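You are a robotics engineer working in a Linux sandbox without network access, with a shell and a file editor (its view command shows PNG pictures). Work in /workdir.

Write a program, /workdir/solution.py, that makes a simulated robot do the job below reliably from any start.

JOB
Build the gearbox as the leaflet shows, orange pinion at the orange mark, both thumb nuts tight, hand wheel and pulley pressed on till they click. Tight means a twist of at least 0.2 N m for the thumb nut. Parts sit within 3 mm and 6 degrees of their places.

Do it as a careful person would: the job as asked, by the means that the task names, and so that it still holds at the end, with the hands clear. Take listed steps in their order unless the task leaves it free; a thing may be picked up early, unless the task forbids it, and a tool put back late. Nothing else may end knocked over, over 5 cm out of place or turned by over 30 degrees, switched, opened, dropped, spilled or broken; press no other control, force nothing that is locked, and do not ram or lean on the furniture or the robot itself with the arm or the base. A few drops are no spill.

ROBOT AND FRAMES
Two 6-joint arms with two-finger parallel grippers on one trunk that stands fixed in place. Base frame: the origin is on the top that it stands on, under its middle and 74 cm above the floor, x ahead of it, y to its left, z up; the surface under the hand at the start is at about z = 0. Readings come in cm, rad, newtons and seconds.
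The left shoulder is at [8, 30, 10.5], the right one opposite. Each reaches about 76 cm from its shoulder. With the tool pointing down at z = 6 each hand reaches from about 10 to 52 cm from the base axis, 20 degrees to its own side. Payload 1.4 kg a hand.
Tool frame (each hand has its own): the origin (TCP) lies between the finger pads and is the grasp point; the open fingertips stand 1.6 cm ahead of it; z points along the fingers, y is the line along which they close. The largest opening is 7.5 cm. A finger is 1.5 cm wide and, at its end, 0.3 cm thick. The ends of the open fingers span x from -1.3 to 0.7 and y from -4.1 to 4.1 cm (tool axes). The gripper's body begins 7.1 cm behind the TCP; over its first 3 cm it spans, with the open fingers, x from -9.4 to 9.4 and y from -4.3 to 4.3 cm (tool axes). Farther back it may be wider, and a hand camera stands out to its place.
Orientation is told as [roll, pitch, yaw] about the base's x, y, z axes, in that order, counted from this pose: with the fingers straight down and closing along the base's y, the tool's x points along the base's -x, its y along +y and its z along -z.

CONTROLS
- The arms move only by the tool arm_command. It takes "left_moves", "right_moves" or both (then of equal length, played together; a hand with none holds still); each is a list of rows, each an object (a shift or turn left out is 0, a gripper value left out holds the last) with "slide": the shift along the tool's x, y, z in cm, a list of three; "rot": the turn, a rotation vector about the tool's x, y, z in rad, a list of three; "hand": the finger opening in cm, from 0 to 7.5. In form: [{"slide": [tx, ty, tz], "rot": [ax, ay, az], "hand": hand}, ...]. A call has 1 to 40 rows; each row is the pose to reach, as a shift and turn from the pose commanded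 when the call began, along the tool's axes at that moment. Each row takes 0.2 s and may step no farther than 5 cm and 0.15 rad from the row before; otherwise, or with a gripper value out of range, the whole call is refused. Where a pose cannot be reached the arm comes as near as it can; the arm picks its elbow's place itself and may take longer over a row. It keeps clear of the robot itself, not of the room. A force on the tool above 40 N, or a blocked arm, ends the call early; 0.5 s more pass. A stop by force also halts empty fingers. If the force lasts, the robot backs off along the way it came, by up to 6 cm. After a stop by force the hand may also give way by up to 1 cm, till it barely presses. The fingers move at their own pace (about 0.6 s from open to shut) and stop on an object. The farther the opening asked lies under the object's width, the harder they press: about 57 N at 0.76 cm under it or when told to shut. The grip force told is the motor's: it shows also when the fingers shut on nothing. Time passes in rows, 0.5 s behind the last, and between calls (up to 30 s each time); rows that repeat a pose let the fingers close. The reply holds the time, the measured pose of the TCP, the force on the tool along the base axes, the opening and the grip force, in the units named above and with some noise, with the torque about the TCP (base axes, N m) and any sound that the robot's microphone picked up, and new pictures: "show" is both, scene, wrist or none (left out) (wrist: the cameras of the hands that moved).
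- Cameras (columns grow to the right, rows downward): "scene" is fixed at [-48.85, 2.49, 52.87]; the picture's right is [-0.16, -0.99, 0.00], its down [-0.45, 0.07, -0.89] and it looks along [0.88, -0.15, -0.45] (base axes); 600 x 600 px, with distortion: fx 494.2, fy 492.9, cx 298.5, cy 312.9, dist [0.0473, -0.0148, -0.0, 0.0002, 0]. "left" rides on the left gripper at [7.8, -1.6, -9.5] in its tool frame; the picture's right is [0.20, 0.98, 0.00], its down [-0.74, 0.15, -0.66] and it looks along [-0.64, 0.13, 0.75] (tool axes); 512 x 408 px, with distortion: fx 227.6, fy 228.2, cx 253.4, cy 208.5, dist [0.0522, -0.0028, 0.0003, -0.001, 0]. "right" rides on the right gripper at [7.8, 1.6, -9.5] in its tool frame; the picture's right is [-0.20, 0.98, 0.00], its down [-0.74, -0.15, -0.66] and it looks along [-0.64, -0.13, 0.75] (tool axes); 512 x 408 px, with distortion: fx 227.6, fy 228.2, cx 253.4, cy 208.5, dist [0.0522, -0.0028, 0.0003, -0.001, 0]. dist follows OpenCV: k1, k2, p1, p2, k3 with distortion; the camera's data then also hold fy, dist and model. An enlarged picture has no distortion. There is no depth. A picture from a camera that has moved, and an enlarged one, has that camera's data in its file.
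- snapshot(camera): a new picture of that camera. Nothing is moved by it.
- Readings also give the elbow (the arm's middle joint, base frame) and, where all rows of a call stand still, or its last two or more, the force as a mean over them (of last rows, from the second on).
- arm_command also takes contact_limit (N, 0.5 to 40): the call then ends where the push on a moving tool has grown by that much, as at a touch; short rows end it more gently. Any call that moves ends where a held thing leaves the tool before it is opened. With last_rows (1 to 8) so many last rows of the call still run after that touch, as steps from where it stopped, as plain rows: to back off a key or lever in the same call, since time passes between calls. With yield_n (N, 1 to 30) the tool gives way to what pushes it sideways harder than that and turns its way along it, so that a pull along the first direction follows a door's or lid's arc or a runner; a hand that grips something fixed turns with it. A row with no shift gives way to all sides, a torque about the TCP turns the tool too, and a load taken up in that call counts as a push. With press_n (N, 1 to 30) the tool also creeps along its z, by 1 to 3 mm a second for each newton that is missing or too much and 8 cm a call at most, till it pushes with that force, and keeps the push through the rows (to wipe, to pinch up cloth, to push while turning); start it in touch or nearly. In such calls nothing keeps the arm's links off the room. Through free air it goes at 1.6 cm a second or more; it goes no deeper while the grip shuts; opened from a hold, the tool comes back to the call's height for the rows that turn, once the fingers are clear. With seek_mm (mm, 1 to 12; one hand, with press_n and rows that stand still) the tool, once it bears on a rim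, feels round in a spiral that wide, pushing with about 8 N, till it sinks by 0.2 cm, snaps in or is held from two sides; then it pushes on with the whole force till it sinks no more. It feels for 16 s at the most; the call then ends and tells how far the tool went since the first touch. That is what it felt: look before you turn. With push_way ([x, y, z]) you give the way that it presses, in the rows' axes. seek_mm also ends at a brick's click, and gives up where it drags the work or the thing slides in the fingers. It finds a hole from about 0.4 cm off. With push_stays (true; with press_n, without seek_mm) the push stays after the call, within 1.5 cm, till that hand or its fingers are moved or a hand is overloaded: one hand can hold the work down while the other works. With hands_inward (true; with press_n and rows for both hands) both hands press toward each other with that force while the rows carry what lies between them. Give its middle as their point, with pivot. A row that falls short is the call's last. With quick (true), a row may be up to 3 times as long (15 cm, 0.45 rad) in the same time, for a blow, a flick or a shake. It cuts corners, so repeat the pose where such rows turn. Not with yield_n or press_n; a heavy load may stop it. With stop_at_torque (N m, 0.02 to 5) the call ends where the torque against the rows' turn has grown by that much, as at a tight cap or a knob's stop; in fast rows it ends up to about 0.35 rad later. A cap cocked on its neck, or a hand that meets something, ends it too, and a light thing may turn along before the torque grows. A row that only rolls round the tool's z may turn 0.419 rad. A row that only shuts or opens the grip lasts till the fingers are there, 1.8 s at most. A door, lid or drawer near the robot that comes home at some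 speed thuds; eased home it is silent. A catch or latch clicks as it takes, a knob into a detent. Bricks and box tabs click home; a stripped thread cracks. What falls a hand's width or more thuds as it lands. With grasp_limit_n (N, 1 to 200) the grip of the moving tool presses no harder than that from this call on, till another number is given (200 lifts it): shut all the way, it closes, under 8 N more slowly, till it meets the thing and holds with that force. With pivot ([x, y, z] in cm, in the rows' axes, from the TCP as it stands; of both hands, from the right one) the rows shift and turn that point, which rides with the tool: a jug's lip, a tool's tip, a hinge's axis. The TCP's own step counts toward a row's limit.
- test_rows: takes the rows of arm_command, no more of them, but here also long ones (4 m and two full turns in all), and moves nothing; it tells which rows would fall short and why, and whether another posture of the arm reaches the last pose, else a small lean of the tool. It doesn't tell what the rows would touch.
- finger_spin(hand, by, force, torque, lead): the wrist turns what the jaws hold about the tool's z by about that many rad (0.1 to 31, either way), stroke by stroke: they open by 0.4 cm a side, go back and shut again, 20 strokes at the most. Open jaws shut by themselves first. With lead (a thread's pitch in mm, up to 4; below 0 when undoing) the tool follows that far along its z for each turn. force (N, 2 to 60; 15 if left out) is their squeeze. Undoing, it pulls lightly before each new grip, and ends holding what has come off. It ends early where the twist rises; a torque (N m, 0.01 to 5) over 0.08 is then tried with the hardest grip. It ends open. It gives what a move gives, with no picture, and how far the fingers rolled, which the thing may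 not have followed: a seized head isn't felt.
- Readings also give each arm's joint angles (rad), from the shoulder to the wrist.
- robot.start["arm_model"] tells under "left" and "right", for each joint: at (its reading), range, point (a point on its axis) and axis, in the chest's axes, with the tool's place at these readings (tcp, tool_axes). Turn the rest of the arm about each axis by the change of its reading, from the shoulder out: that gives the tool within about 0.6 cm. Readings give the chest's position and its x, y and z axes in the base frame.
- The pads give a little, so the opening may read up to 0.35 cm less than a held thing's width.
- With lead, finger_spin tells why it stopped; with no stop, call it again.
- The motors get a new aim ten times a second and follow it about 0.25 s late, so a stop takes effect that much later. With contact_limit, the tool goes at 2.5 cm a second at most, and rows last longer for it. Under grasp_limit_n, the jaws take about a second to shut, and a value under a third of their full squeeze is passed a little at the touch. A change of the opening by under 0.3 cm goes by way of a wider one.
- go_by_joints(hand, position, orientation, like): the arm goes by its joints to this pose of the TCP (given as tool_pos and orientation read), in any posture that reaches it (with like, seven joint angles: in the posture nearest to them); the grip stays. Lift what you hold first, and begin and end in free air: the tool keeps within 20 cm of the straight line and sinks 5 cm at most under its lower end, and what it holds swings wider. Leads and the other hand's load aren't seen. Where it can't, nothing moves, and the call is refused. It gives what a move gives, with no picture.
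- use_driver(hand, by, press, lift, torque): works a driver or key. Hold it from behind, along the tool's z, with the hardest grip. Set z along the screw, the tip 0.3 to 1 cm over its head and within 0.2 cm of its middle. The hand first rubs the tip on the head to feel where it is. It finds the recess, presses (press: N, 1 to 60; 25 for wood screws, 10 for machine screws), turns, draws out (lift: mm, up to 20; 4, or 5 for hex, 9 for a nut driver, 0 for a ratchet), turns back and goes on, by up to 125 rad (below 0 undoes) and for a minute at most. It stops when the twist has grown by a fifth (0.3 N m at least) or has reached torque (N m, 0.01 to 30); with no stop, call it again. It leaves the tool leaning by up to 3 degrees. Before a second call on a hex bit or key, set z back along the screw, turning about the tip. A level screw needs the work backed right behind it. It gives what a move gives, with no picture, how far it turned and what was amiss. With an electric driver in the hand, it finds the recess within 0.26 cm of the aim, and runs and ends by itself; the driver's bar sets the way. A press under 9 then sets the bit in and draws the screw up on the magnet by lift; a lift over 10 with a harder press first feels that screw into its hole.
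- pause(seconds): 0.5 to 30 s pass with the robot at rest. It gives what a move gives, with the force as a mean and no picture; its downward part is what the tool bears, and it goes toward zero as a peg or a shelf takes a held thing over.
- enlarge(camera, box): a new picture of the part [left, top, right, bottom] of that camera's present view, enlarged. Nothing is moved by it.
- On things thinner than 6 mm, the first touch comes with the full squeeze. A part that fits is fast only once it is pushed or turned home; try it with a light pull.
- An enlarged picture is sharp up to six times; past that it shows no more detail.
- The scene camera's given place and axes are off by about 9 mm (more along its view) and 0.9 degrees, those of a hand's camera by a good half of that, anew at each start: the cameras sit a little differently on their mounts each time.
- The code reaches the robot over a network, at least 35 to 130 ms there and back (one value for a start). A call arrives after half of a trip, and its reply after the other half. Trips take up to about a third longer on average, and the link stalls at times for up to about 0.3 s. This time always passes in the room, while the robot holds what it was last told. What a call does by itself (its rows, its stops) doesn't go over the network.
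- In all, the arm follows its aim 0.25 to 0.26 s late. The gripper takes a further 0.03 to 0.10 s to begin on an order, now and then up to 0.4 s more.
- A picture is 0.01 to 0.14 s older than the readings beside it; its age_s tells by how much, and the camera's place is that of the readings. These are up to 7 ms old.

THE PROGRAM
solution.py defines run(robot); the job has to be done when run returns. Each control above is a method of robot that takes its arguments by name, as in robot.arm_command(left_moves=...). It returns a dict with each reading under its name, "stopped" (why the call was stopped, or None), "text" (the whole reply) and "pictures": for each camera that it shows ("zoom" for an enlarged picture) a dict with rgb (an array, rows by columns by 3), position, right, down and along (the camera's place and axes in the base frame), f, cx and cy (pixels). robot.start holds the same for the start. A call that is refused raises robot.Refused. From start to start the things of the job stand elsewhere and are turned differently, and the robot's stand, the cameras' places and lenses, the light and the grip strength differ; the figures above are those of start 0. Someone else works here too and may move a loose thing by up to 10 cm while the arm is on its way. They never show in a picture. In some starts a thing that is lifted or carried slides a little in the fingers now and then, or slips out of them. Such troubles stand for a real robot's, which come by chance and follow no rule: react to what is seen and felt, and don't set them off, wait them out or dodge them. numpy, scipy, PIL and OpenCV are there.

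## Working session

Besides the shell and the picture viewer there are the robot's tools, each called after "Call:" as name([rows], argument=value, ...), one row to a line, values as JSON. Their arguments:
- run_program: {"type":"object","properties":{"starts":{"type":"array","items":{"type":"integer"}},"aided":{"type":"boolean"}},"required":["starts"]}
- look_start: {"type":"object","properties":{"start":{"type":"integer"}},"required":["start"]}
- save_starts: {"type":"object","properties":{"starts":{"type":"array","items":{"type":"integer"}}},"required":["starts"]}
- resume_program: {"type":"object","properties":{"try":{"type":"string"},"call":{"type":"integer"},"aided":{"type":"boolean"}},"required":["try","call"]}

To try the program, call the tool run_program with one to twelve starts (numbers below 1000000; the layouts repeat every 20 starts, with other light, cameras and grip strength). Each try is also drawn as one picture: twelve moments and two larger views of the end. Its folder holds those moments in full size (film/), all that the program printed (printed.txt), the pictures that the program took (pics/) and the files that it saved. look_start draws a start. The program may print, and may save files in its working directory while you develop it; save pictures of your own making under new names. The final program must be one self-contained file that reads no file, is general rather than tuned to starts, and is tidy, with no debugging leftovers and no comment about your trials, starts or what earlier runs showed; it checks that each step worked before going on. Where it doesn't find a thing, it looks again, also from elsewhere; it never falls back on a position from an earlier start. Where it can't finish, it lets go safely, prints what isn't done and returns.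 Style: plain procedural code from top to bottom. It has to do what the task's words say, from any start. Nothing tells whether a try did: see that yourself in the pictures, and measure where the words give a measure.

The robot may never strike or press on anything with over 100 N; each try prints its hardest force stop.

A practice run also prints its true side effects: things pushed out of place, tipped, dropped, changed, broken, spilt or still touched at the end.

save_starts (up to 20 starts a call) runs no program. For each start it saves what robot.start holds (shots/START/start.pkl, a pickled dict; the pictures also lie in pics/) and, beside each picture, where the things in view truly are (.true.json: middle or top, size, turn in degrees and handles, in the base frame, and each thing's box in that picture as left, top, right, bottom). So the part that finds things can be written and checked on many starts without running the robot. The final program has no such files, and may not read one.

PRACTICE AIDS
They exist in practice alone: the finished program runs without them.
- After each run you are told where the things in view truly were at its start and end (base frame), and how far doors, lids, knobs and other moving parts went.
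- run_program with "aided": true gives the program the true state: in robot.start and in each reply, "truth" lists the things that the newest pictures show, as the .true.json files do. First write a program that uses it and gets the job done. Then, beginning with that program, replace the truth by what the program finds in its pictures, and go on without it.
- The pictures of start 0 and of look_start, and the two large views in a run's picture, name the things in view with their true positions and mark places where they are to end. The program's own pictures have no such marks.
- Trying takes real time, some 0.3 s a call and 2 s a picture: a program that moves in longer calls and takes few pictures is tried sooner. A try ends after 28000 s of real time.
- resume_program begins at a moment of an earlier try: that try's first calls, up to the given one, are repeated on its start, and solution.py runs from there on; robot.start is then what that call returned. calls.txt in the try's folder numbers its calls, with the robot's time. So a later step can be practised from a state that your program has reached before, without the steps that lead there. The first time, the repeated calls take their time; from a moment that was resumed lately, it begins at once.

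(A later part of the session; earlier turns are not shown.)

```bash
cd /workdir; cat src/80_building.py
```

```text
# ------------------------------------------------------------------------------------- building
# A seat is a part's place on the base: x along the base, z of its foot, and the z of the mouth,
# where its foot first meets the hole or the post that takes it.

RELAY_COST = 3.0
NUT_START = 6.7


def make_seat(kind, x, z, mouth, label):
    return SimpleNamespace(kind=kind, x=x, z=z, mouth=mouth, label=label, thing=None, home=False, done=False)


def leaflet_steps():
    first, second, third, fourth = AXLE_X
    return ([make_seat(AXLE, x, 0.4, BUSHING_TOP, "axle %d" % (k + 1)) for k, x in enumerate(AXLE_X)]
            + [make_seat(SPACER, third, 1.8, AXLE_TOP, "spacer on axle 3"),
               make_seat(SPACER, fourth, 1.8, AXLE_TOP, "lower spacer on axle 4"),
               make_seat(SPACER, fourth, 3.0, AXLE_TOP, "upper spacer on axle 4"),
               make_seat(PINION, first, 1.8, AXLE_TOP, "pinion"),
               make_seat(DOUBLE_GEAR, second, 1.8, AXLE_TOP, "double gear on axle 2"),
               make_seat(DOUBLE_GEAR, third, 3.0, AXLE_TOP, "double gear on axle 3"),
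               make_seat(SPACER, second, 4.2, AXLE_TOP, "spacer on axle 2"),
               make_seat(OUTPUT_GEAR, fourth, 4.2, AXLE_TOP, "output gear")]
            + [make_seat(SLEEVE, x, PLATE_TOP, STUD_TOP, "sleeve %d" % (k + 1)) for k, x in enumerate(STUD_X)]
            + [make_seat(COVER, 0.0, COVER_FOOT, STUD_TOP, "cover")]
            + [make_seat(NUT, x, COVER_TOP, STUD_TOP, "thumb nut %d" % (k + 1)) for k, x in enumerate(STUD_X)]
            + [make_seat(PULLEY, fourth, 6.2, STUD_TOP, "pulley"), make_seat(WHEEL, first, 6.2, STUD_TOP, "hand wheel")])


def seat_pose(seat, z=None):
    return world.base.pose @ pose((seat.x, 0, seat.z if z is None else z))


def seat_station(seat):
    z = NUT_START if seat.kind is NUT else seat.z
    return station(seat.kind, seat_pose(seat, z), seat.mouth + 0.6 - z)


def fetch(seat):
    """Picks up a part for the seat, by way of the table if another grip or the other arm suits it much better."""
    for _ in range(3):
        if things_of(seat.kind, "lost"):
            search(things_of(seat.kind, "lost"), 5 if things_of(seat.kind, "loose") else 40)
        if not things_of(seat.kind, "loose"):
            raise GiveUp("the " + seat.kind.name + " is nowhere to be seen")
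        pairs = sorted(((arm, thing) for arm in world.arms for thing in things_of(seat.kind, "loose")),
                       key=lambda pair: abs(length((pair[1].pose - pair[0].stand)[:2, 3]) - 30))
        best, goal, relay = SimpleNamespace(cost=np.inf, tool=None), seat_station(seat), None
        for arm, thing in pairs:
            plan = best_grip(arm, thing, [station(thing.kind, thing.pose), goal], best.cost)
            best = best if plan.tool is None else plan
        for taker in world.arms if best.cost > RELAY_COST else ():
            last = best_grip(taker, pairs[0][1], [goal], best.cost - RELAY_COST)
            for giver, thing in pairs if last.tool is not None else ():
                first = best_grip(giver, thing, [station(thing.kind, thing.pose)], best.cost - RELAY_COST - last.cost)
                for stop in resting_places(thing, (giver, taker)) if first.tool is not None else ():
                    cost = RELAY_COST + first.cost + last.cost + sum(
                        stop.weight * best_posture(plan.arm, thing, plan.grip, stop)[0] for plan in (first, last))
                    if cost < best.cost:
                        best, relay = SimpleNamespace(**{**vars(first), "cost": cost}), stop
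        if best.tool is None:
            raise GiveUp("no hand can bring a " + seat.kind.name + " to its place")
        pick(best)
        if relay is None:
            return best.arm
        put_down(best.arm, [relay])
    raise Trouble("the " + seat.kind.name + " was handed about in vain")


def measure_base(view, search=0.5):
    """Notes the base's pose as this picture shows it. Raises Trouble if it is not there."""
    held = [(view.arm.held.kind.shape, view.tool @ view.arm.grip)] if view.arm.held else []
    result = base_in_view(view, level(world.base.pose), (0.004, 0.004, 0.01, 0.3, 0.3, 0.08), search, held)
    dlog("  base found %.2f/%d" % (result.found, result.points), "moved mm", (result.pose - world.base.pose)[:3, 3] * 10, "turned %.2f" % (wrap(heading(result.pose) - heading(world.base.pose)) / DEG))  #D
    if result.found > 0.35:
        move_with(world.base, result.pose)
    elif result.points > 60:
        world.base.state = "lost"
        raise Trouble("the base is not where it was")


def look_at_seat(arm, seat, search=0.5):
    """Measures the held part and its seat in one picture. Gives the pose of the seat's mouth."""
    points = np.vstack([carry(foot_now(arm), seat.kind.hull), [seat_pose(seat, z)[:3, 3] for z in (seat.mouth, PLATE_TOP)]])
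    view = look(arm, points, 1.8 + 2 * search)
    keep(view, "seat " + seat.label, base=world.base.pose, grip=arm.grip, kind=seat.kind.name, x=seat.x, things=[(t.kind.name, t.pose) for t in standing_things()])  #D
    measure_held(arm, view)
    if seat.kind is not COVER or search > 0.5:
        measure_base(view, search)
    mouth = seat_pose(seat, seat.mouth)
    if seat.mouth == AXLE_TOP:
        axles = [thing for thing in things_of(AXLE, "built") if length((thing.pose - mouth)[:2, 3]) < 1]
        others = occluders(axles, mouth[:3, 3]) + [(seat.kind.shape, view.tool @ arm.grip)]
        result = fit(view, AXLE.shape, seat_pose(seat, 0.4), (0.012, 0.012, 1e-3, 0.03, 0.03, 0.03), 0.15, others)
        dlog("  axle found %.2f/%d" % (result.found, result.points), "tip off mm", (carry(result.pose, (0, 0, 5.6)) - mouth[:3, 3]) * 10)  #D
        if result.found > 0.3:
            mouth[:3, 3] = carry(result.pose, (0, 0, AXLE.height))
    return mouth


def height_over(arm, seat):
    return (foot_now(arm) - seat_pose(seat))[2, 3]


def sinks(arm, mouth, depth):
    """Lowers the held part gently to a depth below the mouth. Tells whether it has gone there."""
    slide_to(arm, over(arm, mouth, -depth), 0.16, touching=True)
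    dlog("  entered mm", (foot_now(arm) - mouth)[:3, 3] * 10, "F", world.last[arm.side + "_wrist_force"])  #D
    return (foot_now(arm) - mouth)[2, 3] < 0.4 - depth


def enter(arm, seat):
    """Steers the held part over its seat and lowers it till its hole or its post has taken it."""
    stop = seat_station(seat)
    _, tool = best_posture(arm, arm.held, arm.grip, stop)
    if tool is None:
        put_down(arm, resting_places(arm.held, [arm]))
        raise Trouble("the seat is out of reach with this grip")
    world.attempted = (arm, tool)
    lookout = tool
    if seat.kind is COVER:
        lookout = min((tool @ pose((0, y, 0)) for y in (-6, 6)), key=lambda T: abs(length((T - arm.stand)[:2, 3]) - 30))
    travel(arm, raised(arm, lookout, tool[2, 3] + stop.rise + 2.2))
    mouth = look_at_seat(arm, seat, 1.0)
    travel(arm, raised(arm, over(arm, mouth, 0.8, tool), 0))
    for nearer, aside in ((0, 0), (0.13, 0), (-0.13, 0), (0, 0.12), (0, -0.12), (0.26, 0), (-0.26, 0)):
        settle(arm, over(arm, mouth, 0.5))
        mouth = look_at_seat(arm, seat)
        toward = (tool_now(arm) @ camera_in_tool(arm) - mouth)[:3, 3] * (1, 1, 0)
        toward /= length(toward)
        aim = shifted(mouth, nearer * toward + aside * np.cross((0, 0, 1), toward))
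        for _ in range(3):
            miss = foot_now(arm) - aim
            dlog("  hover miss mm", miss[:3, 3] * 10, "tilt", miss[:2, 2] / DEG)  #D
            if length(miss[:2, 3]) < 0.06 and length(miss[:2, 2]) < 1.5 * DEG:
                break
            settle(arm, over(arm, aim, 0.5))
        if all(sinks(arm, aim, depth) for depth in ((0.85, 1.4) if seat.kind is AXLE else (0.85,))):
            return
        keep(look(arm, [mouth[:3, 3]], 4), "blocked")  #D
        slide_to(arm, over(arm, aim, 0.7), 0.5)
    raise Trouble("the " + seat.kind.name + " does not go in")


def push_down(arm, seat):
    """Lowers the held part by stages till it sticks or sits. Gives its height over the seat."""
    goal = np.inf
    while goal > -0.35 and height_over(arm, seat) < goal + 0.5:
        goal = max(-0.35, min(goal, height_over(arm, seat)) - 1.4)
        slide_to(arm, over(arm, seat_pose(seat), goal), 0.3, touching=True)
    dlog("  home mm", (foot_now(arm) - seat_pose(seat))[:3, 3] * 10, "F", world.last[arm.side + "_wrist_force"])  #D
    return height_over(arm, seat)


def work_home(arm, seat):
    """Pushes the held part down to its seat, and wiggles it where it sticks."""
    height = push_down(arm, seat)
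    for size in (1.0, 1.3, 1.6):
        if height < 0.22:
            return
        middle = over(arm, seat_pose(seat), height - 0.45) @ arm.grip
        twist = 0.0 if seat.kind is COVER else 0.14
        poses = [middle @ upright(0.12 * size * np.cos(a), 0.12 * size * np.sin(a), 0, twist * size * np.sin(a / 2))
                 for a in np.linspace(0, 4 * np.pi, 21)]
        path = [joints_for(arm, T @ inverse(arm.grip), -0.05) for T in poses + [middle]]
        if all(joints is not None for joints in path):
            unstopped(follow(arm, path, touching=True))
        height = push_down(arm, seat)


def press_on(arm, seat):
    """Presses the held wheel or pulley down till it clicks."""
    home = over(arm, seat_pose(seat), 0)
    for beyond in np.arange(0.3, 1.9, 0.25):
        path = [joints_for(arm, shifted(home, (0, 0, -depth)), -0.05) for depth in (beyond - 0.12, beyond)]
        if any(joints is None for joints in path):
            break
        unstopped(follow(arm, path, touching=True))
        dlog("  press mm", (foot_now(arm) - seat_pose(seat))[:3, 3] * 10, "F", world.last[arm.side + "_wrist_force"], world.heard)  #D
        if "snap" in world.heard or "click" in world.heard:
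            seat.home = True
            break


def measure_seated(arm, thing, margin=2.0, search=0.6):
    """Notes how high a part sits on its post. Tells whether the picture shows that."""
    seat = next(seat for seat in world.seats if seat.thing is thing)
    view = look(arm, np.vstack([carry(thing.pose, thing.kind.hull), seat_pose(seat, PLATE_TOP)[:3, 3]]), margin + 1)
    keep(view, "seated " + seat.label, base=world.base.pose, kind=seat.kind.name, guess=thing.pose, things=[(t.kind.name, t.pose) for t in standing_things()])  #D
    measure_base(view)
    others, play = ([], 0.2) if seat.z > COVER_FOOT else (occluders([thing], thing.pose[:3, 3]), 0.04)
    results = []
    for z in {round(z, 1) for z in (seat.z, (inverse(world.base.pose) @ thing.pose)[2, 3])}:
        guess = seat_pose(seat, z) @ upright(0, 0, 0, wrap(heading(thing.pose) - heading(world.base.pose)))
        results.append(fit_part(view, thing.kind, guess, (0.01, 0.01, 0.004, play, play, 0.5), search, others))
    best = max(results, key=lambda result: result.found)
    dlog("  seated", seat.label, "found %.2f/%d" % (best.found, best.points), "off mm", (inverse(seat_pose(seat)) @ best.pose)[:3, 3] * 10)  #D
    if best.found > 0.3:
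        thing.pose = best.pose
    return best.found > 0.3


def seated_height(seat):
    return (inverse(seat_pose(seat)) @ seat.thing.pose)[2, 3]


def take_hold(seat):
    """Grips a part that sits on its post."""
    thing, best = seat.thing, SimpleNamespace(cost=np.inf, tool=None)
    for arm in world.arms:
        plan = best_grip(arm, thing, [station(seat.kind, thing.pose, STUD_TOP - seat.z)], best.cost)
        best = best if plan.tool is None else plan
    if best.tool is None:
        raise GiveUp("no hand can get at the " + seat.label)
    reach_for(best, measure_seated)
    shut_on(best.arm, thing)
    return best.arm


def seat_part(arm, seat):
    """Brings the held part home on its post, lets it go and looks whether it sits."""
    if seat.kind in (WHEEL, PULLEY):
        press_on(arm, seat)
    elif seat.kind is not NUT:
        work_home(arm, seat)
    felt = height_over(arm, seat)
    let_go(arm, world.base, max(seat.mouth + 0.6, seat.z + seat.kind.height + 0.8 - seat.kind.low) - seat.z - felt)
    seat.thing.pose = seat_pose(seat, seat.z + max(felt, 0)) @ upright(0, 0, 0, wrap(heading(seat.thing.pose) - heading(world.base.pose)))
    measure_seated(arm, seat.thing)
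    if seat.kind not in (WHEEL, PULLEY):
        seat.home = seated_height(seat) < (1.1 if seat.kind is NUT else 0.25) or felt < 0.12
    if not seat.home:
        raise Trouble("the " + seat.label + " is not home")
    if seat.kind is not NUT:
        seat.thing.pose = level(seat.thing.pose, seat.z)
        seat.thing.pose[:3, 3] = seat_pose(seat)[:3, 3]


# ------------------------------------------------------------------------------------- screwing
# The wrist's torque reading includes the joints' friction, so it is taken against a stroke made
# with open fingers.

STROKE_STEP, FIRM_TWIST, TIGHT_TWIST = 0.1, 0.17, 0.4
LEAD = 0.125 / (2 * np.pi)


def nut_strokes(arm, seat, lean):
    """The longest clockwise run of turns about the nut through which the hand can hold it."""
    grip, runs = grip_of(NUT, lean), [[]]
    hand, columns = hand_balls(arm, opening(NUT, 1.0), False), all_columns([seat.thing])
    for spin in np.arange(4 * np.pi, 0, -STROKE_STEP):
        tool = upright(*seat_pose(seat)[:3, 3], spin) @ inverse(grip)
        low, high = (joints_for(arm, shifted(tool, (0, 0, z)), 0.05) for z in (0, 1.5))
        if low is not None and high is not None and low[2] > -1.0 and room_at(arm, low, hand, columns)[0] > 0.25:
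            runs[-1].append(spin)
        elif runs[-1]:
            runs.append([])
    longest = max(runs, key=len)
    spins = longest[max(0, (len(longest) - 31) // 2):][:31]
    worth = len(spins) - (lean / (6 * DEG)) ** 2 - 6 * sum(arm is other for other, _ in world.failures)
    return SimpleNamespace(arm=arm, thing=seat.thing, grip=grip, spins=spins, worth=worth if len(spins) > 6 else -np.inf)


def turn_through(arm, nut, grip, spins, rest):
    """Turns the hand about the nut. Gives the twist that it reads at the end."""
    path = [joints_for(arm, upright(*nut.pose[:3, 3], spin) @ inverse(grip), -0.1) for spin in spins]
    if any(joints is None for joints in path):
        raise Trouble("a pose is out of reach")
    return unstopped(follow(arm, path, rest=rest, touching=arm.held is nut))[arm.side + "_wrist_torque"][2]


def screw_stroke(plan, idle):
    """One stroke with the nut in the fingers, about the axis that they feel. Gives the last turn and the twist there."""
    arm, nut, spins = plan.arm, plan.thing, plan.spins
    settle(arm, upright(*nut.pose[:3, 3], spins[0]) @ inverse(plan.grip))
    shut_on(arm, nut)
    spin, twist, grip = spins[0], 0.0, pose(arm.grip[:3, 3] * (1, 0, 1), plan.grip[:3, :3])
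    nut.pose = tool_now(arm) @ grip
    while spin > spins[-1] + 0.05 and twist < TIGHT_TWIST:
        steps = np.maximum(spin - STROKE_STEP * (np.arange(1, 4) if twist < FIRM_TWIST else np.array([0.7])), spins[-1])
        nut.pose[2, 3] -= LEAD * (spin - steps[-1])
        spin = steps[-1]
        twist = turn_through(arm, nut, grip, steps, 2) - np.interp(spin, *idle)
        world.twists.append(twist); world.drags.append(np.r_[(tool_now(arm) @ grip - nut.pose)[:3, 3] * 10, world.last[arm.side + "_wrist_force"]])  #D
        nut.pose[:2, 3] += 0.5 * (tool_now(arm) @ grip - nut.pose)[:2, 3]
        if not holding(arm):
            raise Trouble("the thumb nut slipped out")
    relax(arm)
    nut.state, arm.held = "built", None
    set_fingers(arm, opening(NUT, 1.0))
    return spin, twist


def screw_down(seat):
    """Turns the nut down its stud, stroke by stroke, till it is tight on the cover."""
    plans = [nut_strokes(arm, seat, lean * DEG) for arm in world.arms for lean in (0, 8, -8, 16, 24)]
    plan = max(plans, key=lambda plan: plan.worth)
    if plan.worth == -np.inf:
        raise GiveUp("no hand can turn the " + seat.label)
    arm, nut, spins = plan.arm, seat.thing, plan.spins
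    plan.tool = upright(*nut.pose[:3, 3], spins[0]) @ inverse(plan.grip)
    dlog("screw", arm.side, len(plan.spins), "lean %.0f" % (np.arccos(-plan.grip[2, 2]) / DEG))  #D
    reach_for(plan, measure_seated)
    idle = [(spins[:mark + 3][-1], turn_through(arm, nut, plan.grip, spins[mark:mark + 3], 2)) for mark in range(1, len(spins), 3)]
    idle, spin, turned_by = np.transpose(idle[::-1]), spins[-1], 0.0
    dlog("  idle", idle[1][::-1])  #D
    while turned_by < 60:
        turn_through(arm, nut, plan.grip, np.linspace(spin, spins[0], int((spins[0] - spin) / 0.125) + 2), 1)
        if not measure_seated(arm, nut, 0.8, 0.4):
            raise Trouble("the " + seat.label + " is not to be seen on its stud")
        world.twists, world.drags = [], []  #D
        spin, twist = screw_stroke(plan, idle)
        turned_by += spins[0] - spin
        dlog("  stroke %.1f" % turned_by, np.array(world.twists), "drag", np.abs(world.drags).max(0), "mean", np.mean(world.drags, 0))  #D
        if twist >= TIGHT_TWIST:
            lift(arm, 2.5)
            if measure_seated(arm, nut) and seated_height(seat) > 0.25:
                raise Trouble("the " + seat.label + " binds above the cover")
            return
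    raise Trouble("the " + seat.label + " does not get tight")


# -------------------------------------------------------------------------------------- the job

def recover():
    """After trouble: notes what has left the fingers, and draws a low hand up."""
    if world.attempted:
        world.failures.append(world.attempted)
    for arm in world.arms:
        relax(arm)
        thing = arm.held
        if thing and thing.holder is world.base:
            thing.state, arm.held = "built", None
        elif thing and not holding(arm):
            thing.pose, thing.state, arm.held = level(foot_now(arm)), "lost", None
        if thing and not arm.held or not arm.held and arm.gap < 3.0 and tool_now(arm)[2, 3] < 9:
            set_fingers(arm, opening(thing.kind, 0.8) if thing else arm.gap + 0.6)
        lowest = moved_balls(tool_now(arm), hand_balls(arm, arm.gap))[:, 2].min()
        if lowest < STUD_TOP + 0.8:
            try:
                lift(arm, STUD_TOP + 1 - lowest)
            except Trouble:
                continue


def build(seat):
    """Does one step of the leaflet, and tries again in another way after trouble."""
    world.failures, world.heard = [], ""
    for _ in range(9):
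        world.attempted = None
        try:
            if world.base.state == "lost" and not search([world.base], 30):
                raise GiveUp("the base is nowhere to be seen")
            if seat.thing is None:
                arm = next((arm for arm in world.arms if arm.held), None) or fetch(seat)
                enter(arm, seat)
                seat.thing, arm.held.holder = arm.held, world.base
                seat_part(arm, seat)
            elif not seat.home:
                seat_part(take_hold(seat), seat)
            if seat.kind is NUT:
                screw_down(seat)
            seat.done = True
            return
        except (Trouble, world.robot.Refused) as trouble:
            say("!", seat.label + ":", trouble)  #D
            last_trouble = trouble
            recover()
    raise GiveUp(seat.label + ": " + str(last_trouble))


def clear_hands():
    """Sets down what a hand still holds, and draws both arms in."""
    for arm in world.arms:
        for _ in range(3):
            try:
                if arm.held:
                    put_down(arm, resting_places(arm.held, [arm]))
                if tool_now(arm)[2, 3] < 17:
                    swing = max((arm.home[0], arm.q[0]), key=lambda swing: room_at(
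                        arm, tucked(arm, swing, 5), hand_balls(arm, arm.gap), all_columns())[0])
                    travel(arm, tucked(arm, swing, 5))
                break
            except (Trouble, world.robot.Refused):
                recover()


def make_thing(kind, T=None, holder=None):
    """A thing is lost, loose, held, built or fixed. Its holder is the base or the rack that it stands in."""
    return SimpleNamespace(kind=kind, pose=np.eye(4) if T is None else T, state="lost", holder=holder, seen=False)


def begin(robot):
    world.robot, world.dice, world.seats = robot, np.random.default_rng(1), leaflet_steps()
    world.robot = Tap(robot)  #D
    world.arms = [make_arm(side, robot.start) for side in STANDS]
    world.base, world.rack, world.rest, world.cover = (make_thing(kind) for kind in (BASE, RACK, REST, COVER))
    world.things = ([world.base, world.rack, world.rest, world.cover]
                    + [make_thing(AXLE, pose((x, 0, 0.4)), world.rack) for x in RACK_X]
                    + [make_thing(seat.kind) for seat in world.seats if seat.kind in ROUND_PARTS])
    world.boards, world.mistakes, world.failures, world.attempted, world.heard = [], [], [], None, ""


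def run(robot):
    begin(robot)
    try:
        survey() if not resumed(robot) else None  #D
        survey()  #C
        for seat in world.seats:
            if seat.done: continue  #D
            save_state(); dlog("==", seat.label, "cpu %.0f" % time.process_time())  #D
            build(seat)
    except (GiveUp, Trouble, robot.Refused) as trouble:
        print("Stopped:", trouble)
    clear_hands()
    undone = [seat.label for seat in world.seats if not seat.done]
    print("Not done: " + ", ".join(undone) if undone else "The gearbox is built.")
    say("cpu %.0f" % time.process_time())  #D
```

```bash
cd /workdir; cat src/65_finding.py src/68_survey.py
```

```text
# -------------------------------------------------------------------------------------- finding
# Long things are looked for in maps of the table drawn from all pictures, round parts in each
# picture by their colour and outline.

CELL = 0.5
GROUND = np.float32(np.stack(np.meshgrid(np.arange(-30, 95, CELL), np.arange(-85, 85, CELL), 0, indexing="ij"), -1)[:, :, 0])
MAPS = {"table": ("table", 0), "paper": ("paper", 0), "plate": ("plate", PLATE_TOP), "rack": ("grey", RACK.height),
        "resting cover": ("teal", REST.height + COVER.height), "cover": ("teal", COVER_TOP)}
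ROUND_PARTS = (SPACER, SLEEVE, PINION, DOUBLE_GEAR, OUTPUT_GEAR, NUT, WHEEL, PULLEY)


def silhouette(view, shapes):
    mask = np.zeros(view.rgb.shape[:2], np.uint8)
    for shape, T in shapes:
        for part in shape.pieces:
            corners = np.clip(project(view, carry(T, part.corners)), -2000, 2000)
            cv2.fillConvexPoly(mask, cv2.convexHull(np.int32(corners * 8)), 1, shift=3)
    return mask


def unhidden(view):
    """The pixels that the robot itself leaves free."""
    if "unhidden" not in view.layers:
        robot = silhouette(view, hand_shapes(view.tool, view.gap))
        robot[np.maximum.accumulate(silhouette(view, [(PALM, view.tool)]), 0) > 0] = 1
        robot = cv2.dilate(robot, np.ones((3, 3)), iterations=int(view.f / 50))
        for *middle, radius in np.vstack([view.other, MAST_BALLS + (0, 0, 0, 0.5), (0, 0, 4, 4)]):
            depth = carry(inverse(view.camera), middle)[2]
            if depth > 8:
                cv2.circle(robot, np.int32(project(view, middle)), int(view.f * radius / depth), 1, -1)
        view.layers["unhidden"] = np.float32(1 - robot)
    return view.layers["unhidden"]


def patch_map(view, colour):
    """The pixels that are of a colour rather than of the table's."""
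    if ("patch", colour) not in view.layers:
        alike = likeness(view, colour)
        mask = np.uint8(alike > np.maximum(0.35, likeness(view, "table")))
        view.layers["patch", colour] = cv2.morphologyEx(mask, cv2.MORPH_CLOSE, np.ones((3, 3))) * unhidden(view)
    return view.layers["patch", colour]


def match_part(view, kind, T):
    """How well a part at a pose explains the patch of its colour in a picture, from 0 to 1."""
    pixels = project(view, carry(T, kind.hull))
    rim = int(np.ceil(0.7 * view.f / length(T[:3, 3] - view.camera[:3, 3]))) + 1
    if in_picture(view, pixels, 0).mean() < 0.8:
        return 0.0
    low, high = np.maximum(np.int32(pixels.min(0)) - 2 * rim, 0), np.int32(pixels.max(0)) + 2 * rim
    window = np.s_[low[1]:high[1], low[0]:high[0]]
    inside, free = silhouette(view, [(kind.shape, T)])[window], unhidden(view)[window] > 0
    edge, around = (cv2.dilate(inside, np.ones((3, 3)), iterations=steps) for steps in (1, rim + 1))
    alike, around = patch_map(view, kind.colour)[window], (around > edge) & free
    if (inside * free).sum() <= 0.6 * inside.sum() or not around.any():
        return 0.0
    filled = (alike * inside).sum() / ((inside * free).sum() + alike[around].sum())
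    return filled * min(1.0, 0.3 + likeness(view, "table")[window][around].mean())


def spot_parts(view, kind):
    """The score and the place of each patch in a picture that may be a standing part of a kind."""
    found = []
    for _, middle, stats in blobs(patch_map(view, kind.colour), 12)[0]:
        T = pose(on_level(view, middle, 0.3 * kind.height) * (1, 1, 0))
        distance = length(T[:3, 3] - view.camera[:3, 3])
        expected = cv2.contourArea(cv2.convexHull(np.float32(project(view, carry(T, kind.hull)))))
        if distance > 85 or not 0.3 < stats[cv2.CC_STAT_AREA] / (expected + 1) < 2.2:
            continue
        rows, columns = np.nonzero(silhouette(view, [(kind.shape, T)]))
        if len(rows):
            T = shifted(T, np.subtract(*on_level(view, [middle, (columns.mean(), rows.mean())], 0.3 * kind.height)))
            found.append(SimpleNamespace(score=match_part(view, kind, T), place=T[:3, 3], distance=distance, kind=kind))
    return [spot for spot in found if spot.score > 0.3]


def scan(views, kinds=(), findings=None):
    """Adds pictures to the findings: maps of how much the table's cells look like each colour at its level, and spotted parts."""
    blank = {name: np.zeros(GROUND.shape[:2], np.float32) for name in MAPS}
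    findings = findings or SimpleNamespace(sums=blank, weights=dict(blank), spots=[], view=None)
    for view in views:
        findings.view = place_view(view)
        for name, (colour, z) in MAPS.items():
            local = cv2.transform(GROUND, (inverse(view.camera) @ pose((0, 0, z)))[:3])
            pixels = np.float32(view.f * local[..., :2] / np.maximum(local[..., 2:], 0.5) + view.centre)
            weight = cv2.remap(unhidden(view), pixels, None, cv2.INTER_NEAREST) * 1e3 / np.einsum("ijk,ijk->ij", local, local)
            findings.sums[name] = findings.sums[name] + weight * cv2.remap(likeness(view, colour), pixels, None, cv2.INTER_LINEAR)
            findings.weights[name] = findings.weights[name] + weight
        findings.spots += [spot for kind in kinds for spot in spot_parts(view, kind)]
        view.layers = {}
    findings.maps = {name: findings.sums[name] / (findings.weights[name] + 0.1) for name in MAPS}
    return findings


def best_boxes(boxes, period, count=1):
    """The scores and poses at which boxes (map, weight, x, y, half length, half width) gather the most."""
    size, middle, found = 400, np.array(GROUND.shape[1::-1]) / 2, []
    for yaw in np.arange(0, period, 2.5 * DEG):
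        turn, total = rot((0, 0, -yaw))[:2, :2], 0
        for image, weight, x, y, half_x, half_y in boxes:
            warp = np.c_[turn, middle + turn @ (np.array([y, x]) / CELL - size / 2)]
            turned_map = cv2.warpAffine(image, warp, (size, size), flags=cv2.WARP_INVERSE_MAP | cv2.INTER_LINEAR)
            total = total + weight * cv2.blur(turned_map, (int(half_y / CELL) * 2 + 1, int(half_x / CELL) * 2 + 1))
        for _ in range(count):
            _, score, _, spot = cv2.minMaxLoc(total)
            cv2.circle(total, spot, int(50 / CELL), -9, -1)
            y, x = (middle + turn @ (np.array(spot) - size / 2)) * CELL + GROUND[0, 0, 1::-1]
            found.append((score, upright(x, y, 0, yaw)))
    chosen = []
    for score, T in sorted(found, key=lambda entry: -entry[0]):
        if all(length((T - other)[:2, 3]) > 50 for _, other in chosen):
            chosen.append((score, T))
    return chosen[:count]


def outside(columns, margin):
    """The table's cells that are clear of these columns."""
    cells = np.c_[GROUND.reshape(-1, 3), np.zeros(GROUND.size // 3)]
    return np.all([column_gaps(cells, column[None] + (0, 0, 0, 0, 0, 99, 0))[:, 0] > margin for column in columns], 0).reshape(GROUND.shape[:2])


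def note_boards(maps):
    """Notes the leaflets, which lean back from a straight foot on the table, and the wall behind them."""
    table = maps["table"]
    paper = (maps["paper"] - table) * outside(all_columns(), 1.0)
    found = best_boxes([(paper, 0.7, 0, 2.5, 20.5, 2), (paper, 0.6, 0, 8, 20.5, 3.5), (table, 1.5, 0, -1.5, 21, 1),
                        (table, 0.6, 23, 2, 1.5, 2), (table, 0.6, -23, 2, 1.5, 2)], 2 * np.pi, 3)
    dlog("leaflets", [(round(s, 2), T[:2, 3], round(heading(T) / DEG)) for s, T in found])  #D
    first = found[0][1]
    in_line = [T for _, T in found if abs(carry(inverse(first), T[:3, 3])[1]) < 7 and abs(wrap(heading(T) - heading(first))) < 0.2]
    world.boards = [SimpleNamespace(pose=T, half=21.5, lean=25 * DEG, height=27.0) for T in in_line]
    world.boards.append(SimpleNamespace(pose=first @ pose((0, 18, 0)), half=200.0, lean=0.0, height=200.0))


def things_of(kind, state):
    return [thing for thing in world.things if thing.kind is kind and thing.state == state]


def move_with(holder, T):
    """Notes a new pose of the base or the rack, and so of the parts that it holds."""
    change = T @ inverse(holder.pose)
    for thing in world.things:
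        if thing is holder or thing.holder is holder:
            thing.pose = from_twist(to_twist(change @ thing.pose))


def level(T, z=0.0):
    return upright(T[0, 3], T[1, 3], z, heading(T))


def turned_like(T, other):
    """The pose, or the same turned end for end, whichever heads more as the other does."""
    return T @ upright(0, 0, 0, np.pi * (abs(wrap(heading(T) - heading(other))) > np.pi / 2))


def nearness(T, reach):
    """A map that is 1 within reach of a place and fades beyond."""
    return np.float32(np.clip(1.5 - np.linalg.norm(GROUND - T[:3, 3], axis=2) / (2 * reach), 0, 1))


def note_rack(maps):
    grey = (maps["rack"] - 0.15 * maps["paper"]) * outside(all_columns(), 0.5)
    found = best_boxes([(grey, 1.6, 0, 0, 7, 1.5), (grey, -0.6, 0, 0, 9, 3.5), (maps["table"], 0.5, 0, 0, 11, 5.5),
                        (nearness(world.base.pose, 30), 0.4, 0, 0, 1, 1)], np.pi, 2)
    dlog("rack", [(round(s, 2), T[:2, 3], round(heading(T) / DEG)) for s, T in found])  #D
    score, T = found[0]
    if score > 1.4:
        move_with(world.rack, turned_like(T, world.rack.pose))
        for thing in world.things:
            if thing is world.rack or thing.holder is world.rack:
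                thing.state = "fixed" if thing is world.rack else "loose"


def note_cover(maps):
    teal = maps["resting cover"]
    (score, T), = best_boxes([(teal, 2, 0, 0, 11.5, 2.5), (teal, -1, 0, 0, 13.5, 4.5)], np.pi)
    dlog("cover %.2f" % score, T[:2, 3], heading(T) / DEG)  #D
    if score > 0.55:
        if world.rest.state == "lost":
            world.rest.pose, world.rest.state = T, "fixed"
        on_rest = length((T - world.rest.pose)[:2, 3]) < 3
        world.cover.pose, world.cover.state = shifted(T, (0, 0, REST.height * on_rest)), "loose"


def base_in_view(view, guess, slack, search, others=()):
    """The fit of the base, which has the cover for a landmark once that is on."""
    covered, change = all(seat.home for seat in world.seats if seat.kind is COVER), guess @ inverse(world.base.pose)
    built = [(thing.kind.shape, change @ thing.pose) for thing in standing_things([world.cover] * covered) if thing.holder is world.base]
    return fit(view, COVERED_BASE if covered else BASE.shape, guess, slack, search, built + list(others))


def note_base(maps, view):
    """Finds the base anew, with what is built on it."""
    covered = world.cover.holder is world.base
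    boxes = [(maps["plate"] - maps["table"], 1, 0, 0, 12, 3.5), (maps["table"], 1, 0, 0, 14.5, 6.5),
             (maps["cover"], 2.0 * covered, 0, 0, 11.5, 2.5), (nearness(world.base.pose, 12), 1, 0, 0, 1, 1)]
    (_, T), = best_boxes(boxes, np.pi)
    result = base_in_view(view, turned_like(T, world.base.pose), (0.005, 0.005, 0.05, 1, 1, 0.1), 1.5)
    dlog("base anew %.2f/%d" % (result.found, result.points), result.pose[:2, 3], round(heading(result.pose) / DEG))  #D
    if result.found > 0.45 and result.points > 60:
        move_with(world.base, level(result.pose))
        world.base.state = "fixed"


def mistakes_at(kind, place):
    """How often a part of a kind was looked for closely at a place and was not there."""
    return sum(other is kind and length(where - place) < 1.5 for other, where in world.mistakes)


def note_round_parts(spots, least_score):
    """Shares the places at which parts were spotted among the lost parts. Gives the places that remain in doubt."""
    columns, groups, doubts = all_columns(), [], []
    for spot in sorted(spots, key=lambda spot: spot.distance / spot.score ** 2):
        ball = np.r_[spot.place, 0][None]
        if column_gaps(ball, columns).min() < 0.3 or board_gap(ball) < 0.5 or mistakes_at(spot.kind, spot.place) > 2:
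            continue
        near = [group for group in groups if group[0].kind.colour == spot.kind.colour
                and length(group[0].place - spot.place) < 0.5 + spot.kind.radius * 0.7 + 0.01 * spot.distance]
        if near:
            near[0].append(spot)
        elif min(length(spot.place - stand) for stand in STANDS.values()) < 70:
            groups.append([spot])
    wanted = [thing for kind in ROUND_PARTS for thing in things_of(kind, "lost")]
    alike = [[[spot for spot in group if spot.kind is thing.kind][:4] for group in groups] for thing in wanted]
    scores = np.array([[sum(spot.score - 0.1 * mistakes_at(spot.kind, spot.place) for spot in own) / (len(own) + 0.6)
                        for own in row] for row in alike])
    for row, column in zip(*linear_sum_assignment(-scores.reshape(len(wanted), len(groups)))):
        dlog("  ", wanted[row].kind.name, "%.2f" % scores[row, column], [spot.place[:2] for spot in alike[row][column][:1]], len(alike[row][column]))  #D
        if scores[row, column] > least_score:
            wanted[row].pose, wanted[row].state = pose(alike[row][column][0].place), "loose"
        elif scores[row, column] > 0.35:
            doubts.append(pose(alike[row][column][0].place))
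    return doubts


# ------------------------------------------------------------------------------- looking about

def views_from(arm, postures):
    """Wide pictures from those of the postures that the arm can get to."""
    views = []
    for joints in postures:
        try:
            if room_at(arm, joints, hand_balls(arm, WIDEST), all_columns())[0] > 0.8:
                travel(arm, joints, None if arm.held else WIDEST)
                views.append(look(arm))
                keep(views[-1], "wide")  #D
        except Trouble as trouble:
            dlog("  no view:", trouble)  #D
            if arm.held and not holding(arm):
                raise trouble
    return views


def outward(arm):
    return np.sign(STANDS[arm.side][1])


def sweep(arm, elbow, first, last):
    """Pictures with the arm drawn in, from one bearing to another, counted outward in degrees."""
    bearings = np.linspace(first, last, int(np.ceil(abs(last - first) / 34)) + 1)
    return views_from(arm, [tucked(arm, outward(arm) * bearing * DEG, elbow) for bearing in bearings])


def home_bearing(arm):
    return outward(arm) * arm.home[0] / DEG


def lost_things():
    return [thing for thing in world.things if thing.state == "lost"]


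def lost_kinds():
    return [kind for kind in ROUND_PARTS if things_of(kind, "lost")]


def note_things(findings, least_score):
    """Notes those of the lost things that have been found. Gives the places that remain in doubt."""
    if world.base.state == "lost":
        note_base(findings.maps, findings.view)
    if world.cover.state == "lost":
        note_cover(findings.maps)
    if world.rack.state == "lost":
        note_rack(findings.maps)
    return note_round_parts(findings.spots, least_score)


def lookouts():
    """Postures from which the hand cameras look over the table."""
    return [(arm, tucked(arm, outward(arm) * bearing * DEG, elbow, shoulder, spin))
            for arm in world.arms for bearing in range(-115, 81, 15) for spin in (0, -90, 90)
            for shoulder, elbow in ((-21, 25), (-21, 2), (3, 0), (25, -27))]


def shown_by(arm, joints, cells):
    """How well a posture shows each of these cells, in the part of the picture that is above the fingers."""
    local = carry(inverse(forward(arm.stand, joints) @ camera_in_tool(arm)), cells)
    flat = local[:, :2] / np.maximum(local[:, 2:], 1e-3)
    return (np.abs(flat[:, 0]) < 0.98) * (np.abs(flat[:, 1] + 0.48) < 0.33) * (1 - np.exp(-500 / (local ** 2).sum(1)))


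def search(things, effort, findings=None):
    """Looks wherever least has been seen, first round the places at which these lost things were. Tells whether one was found."""
    postures, cells, findings = lookouts(), GROUND[::4, ::4].reshape(-1, 3), findings or scan([])
    open_table = np.array([board_gap(np.r_[cell, 0][None]) > 0 for cell in cells])
    open_table &= np.min([np.linalg.norm(cells - stand, axis=1) for stand in STANDS.values()], 0) < 65
    likely = nearness(world.base.pose, 25) + 0.05 + 30 * sum(nearness(thing.pose, 6) for thing in things if thing.seen)
    doubts = note_round_parts(findings.spots, 1.0)
    for count in range(effort):
        need = (likely + 200 * sum(nearness(T, 1.5) for T in doubts)) * np.exp(-findings.weights["table"] / 2)
        need = need[::4, ::4].ravel() * open_table
        postures.sort(key=lambda entry: need @ shown_by(*entry, cells) / (2 + length(entry[1] - entry[0].q)))
        views = []
        while postures and not views:
            arm, joints = postures.pop()
            views = views_from(arm, [joints])
        if views:
            doubts = note_things(scan(views, lost_kinds(), findings), max(0.45, 0.56 - 0.01 * count))
        if any(thing.state != "lost" for thing in things):
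            return True
    return False


def survey():
    """Finds the leaflets, the base and the parts, and calibrates the arms."""
    views = []
    for arm in world.arms:
        travel(arm, tucked(arm, arm.home[0], 0), WIDEST)
    for arm in world.arms:
        own = sweep(arm, 0, home_bearing(arm), -65)
        learn_table_colour(arm, own)
        views += own
    note_boards(scan(views).maps)
    for arm in world.arms:
        views += sweep(arm, 25, -95, home_bearing(arm))
    if not calibrate_by(views):
        for arm in world.arms:
            views += sweep(arm, 25, home_bearing(arm) + 25, 60) + sweep(arm, 10, 60, -80)
        if not calibrate_by(views):
            raise GiveUp("the base is nowhere to be seen")
    note_boards(scan(views).maps)
    for arm in world.arms:
        views += views_from(arm, base_postures(arm))
    calibrate_by(views)
    findings = scan(views, ROUND_PARTS)
    note_things(findings, 0.56)
    note_boards(findings.maps)
    while lost_things() and search(lost_things(), 10, findings):
        continue
    world.maps = findings.maps
    for thing in world.things:
        thing.seen = thing.state != "lost"
```

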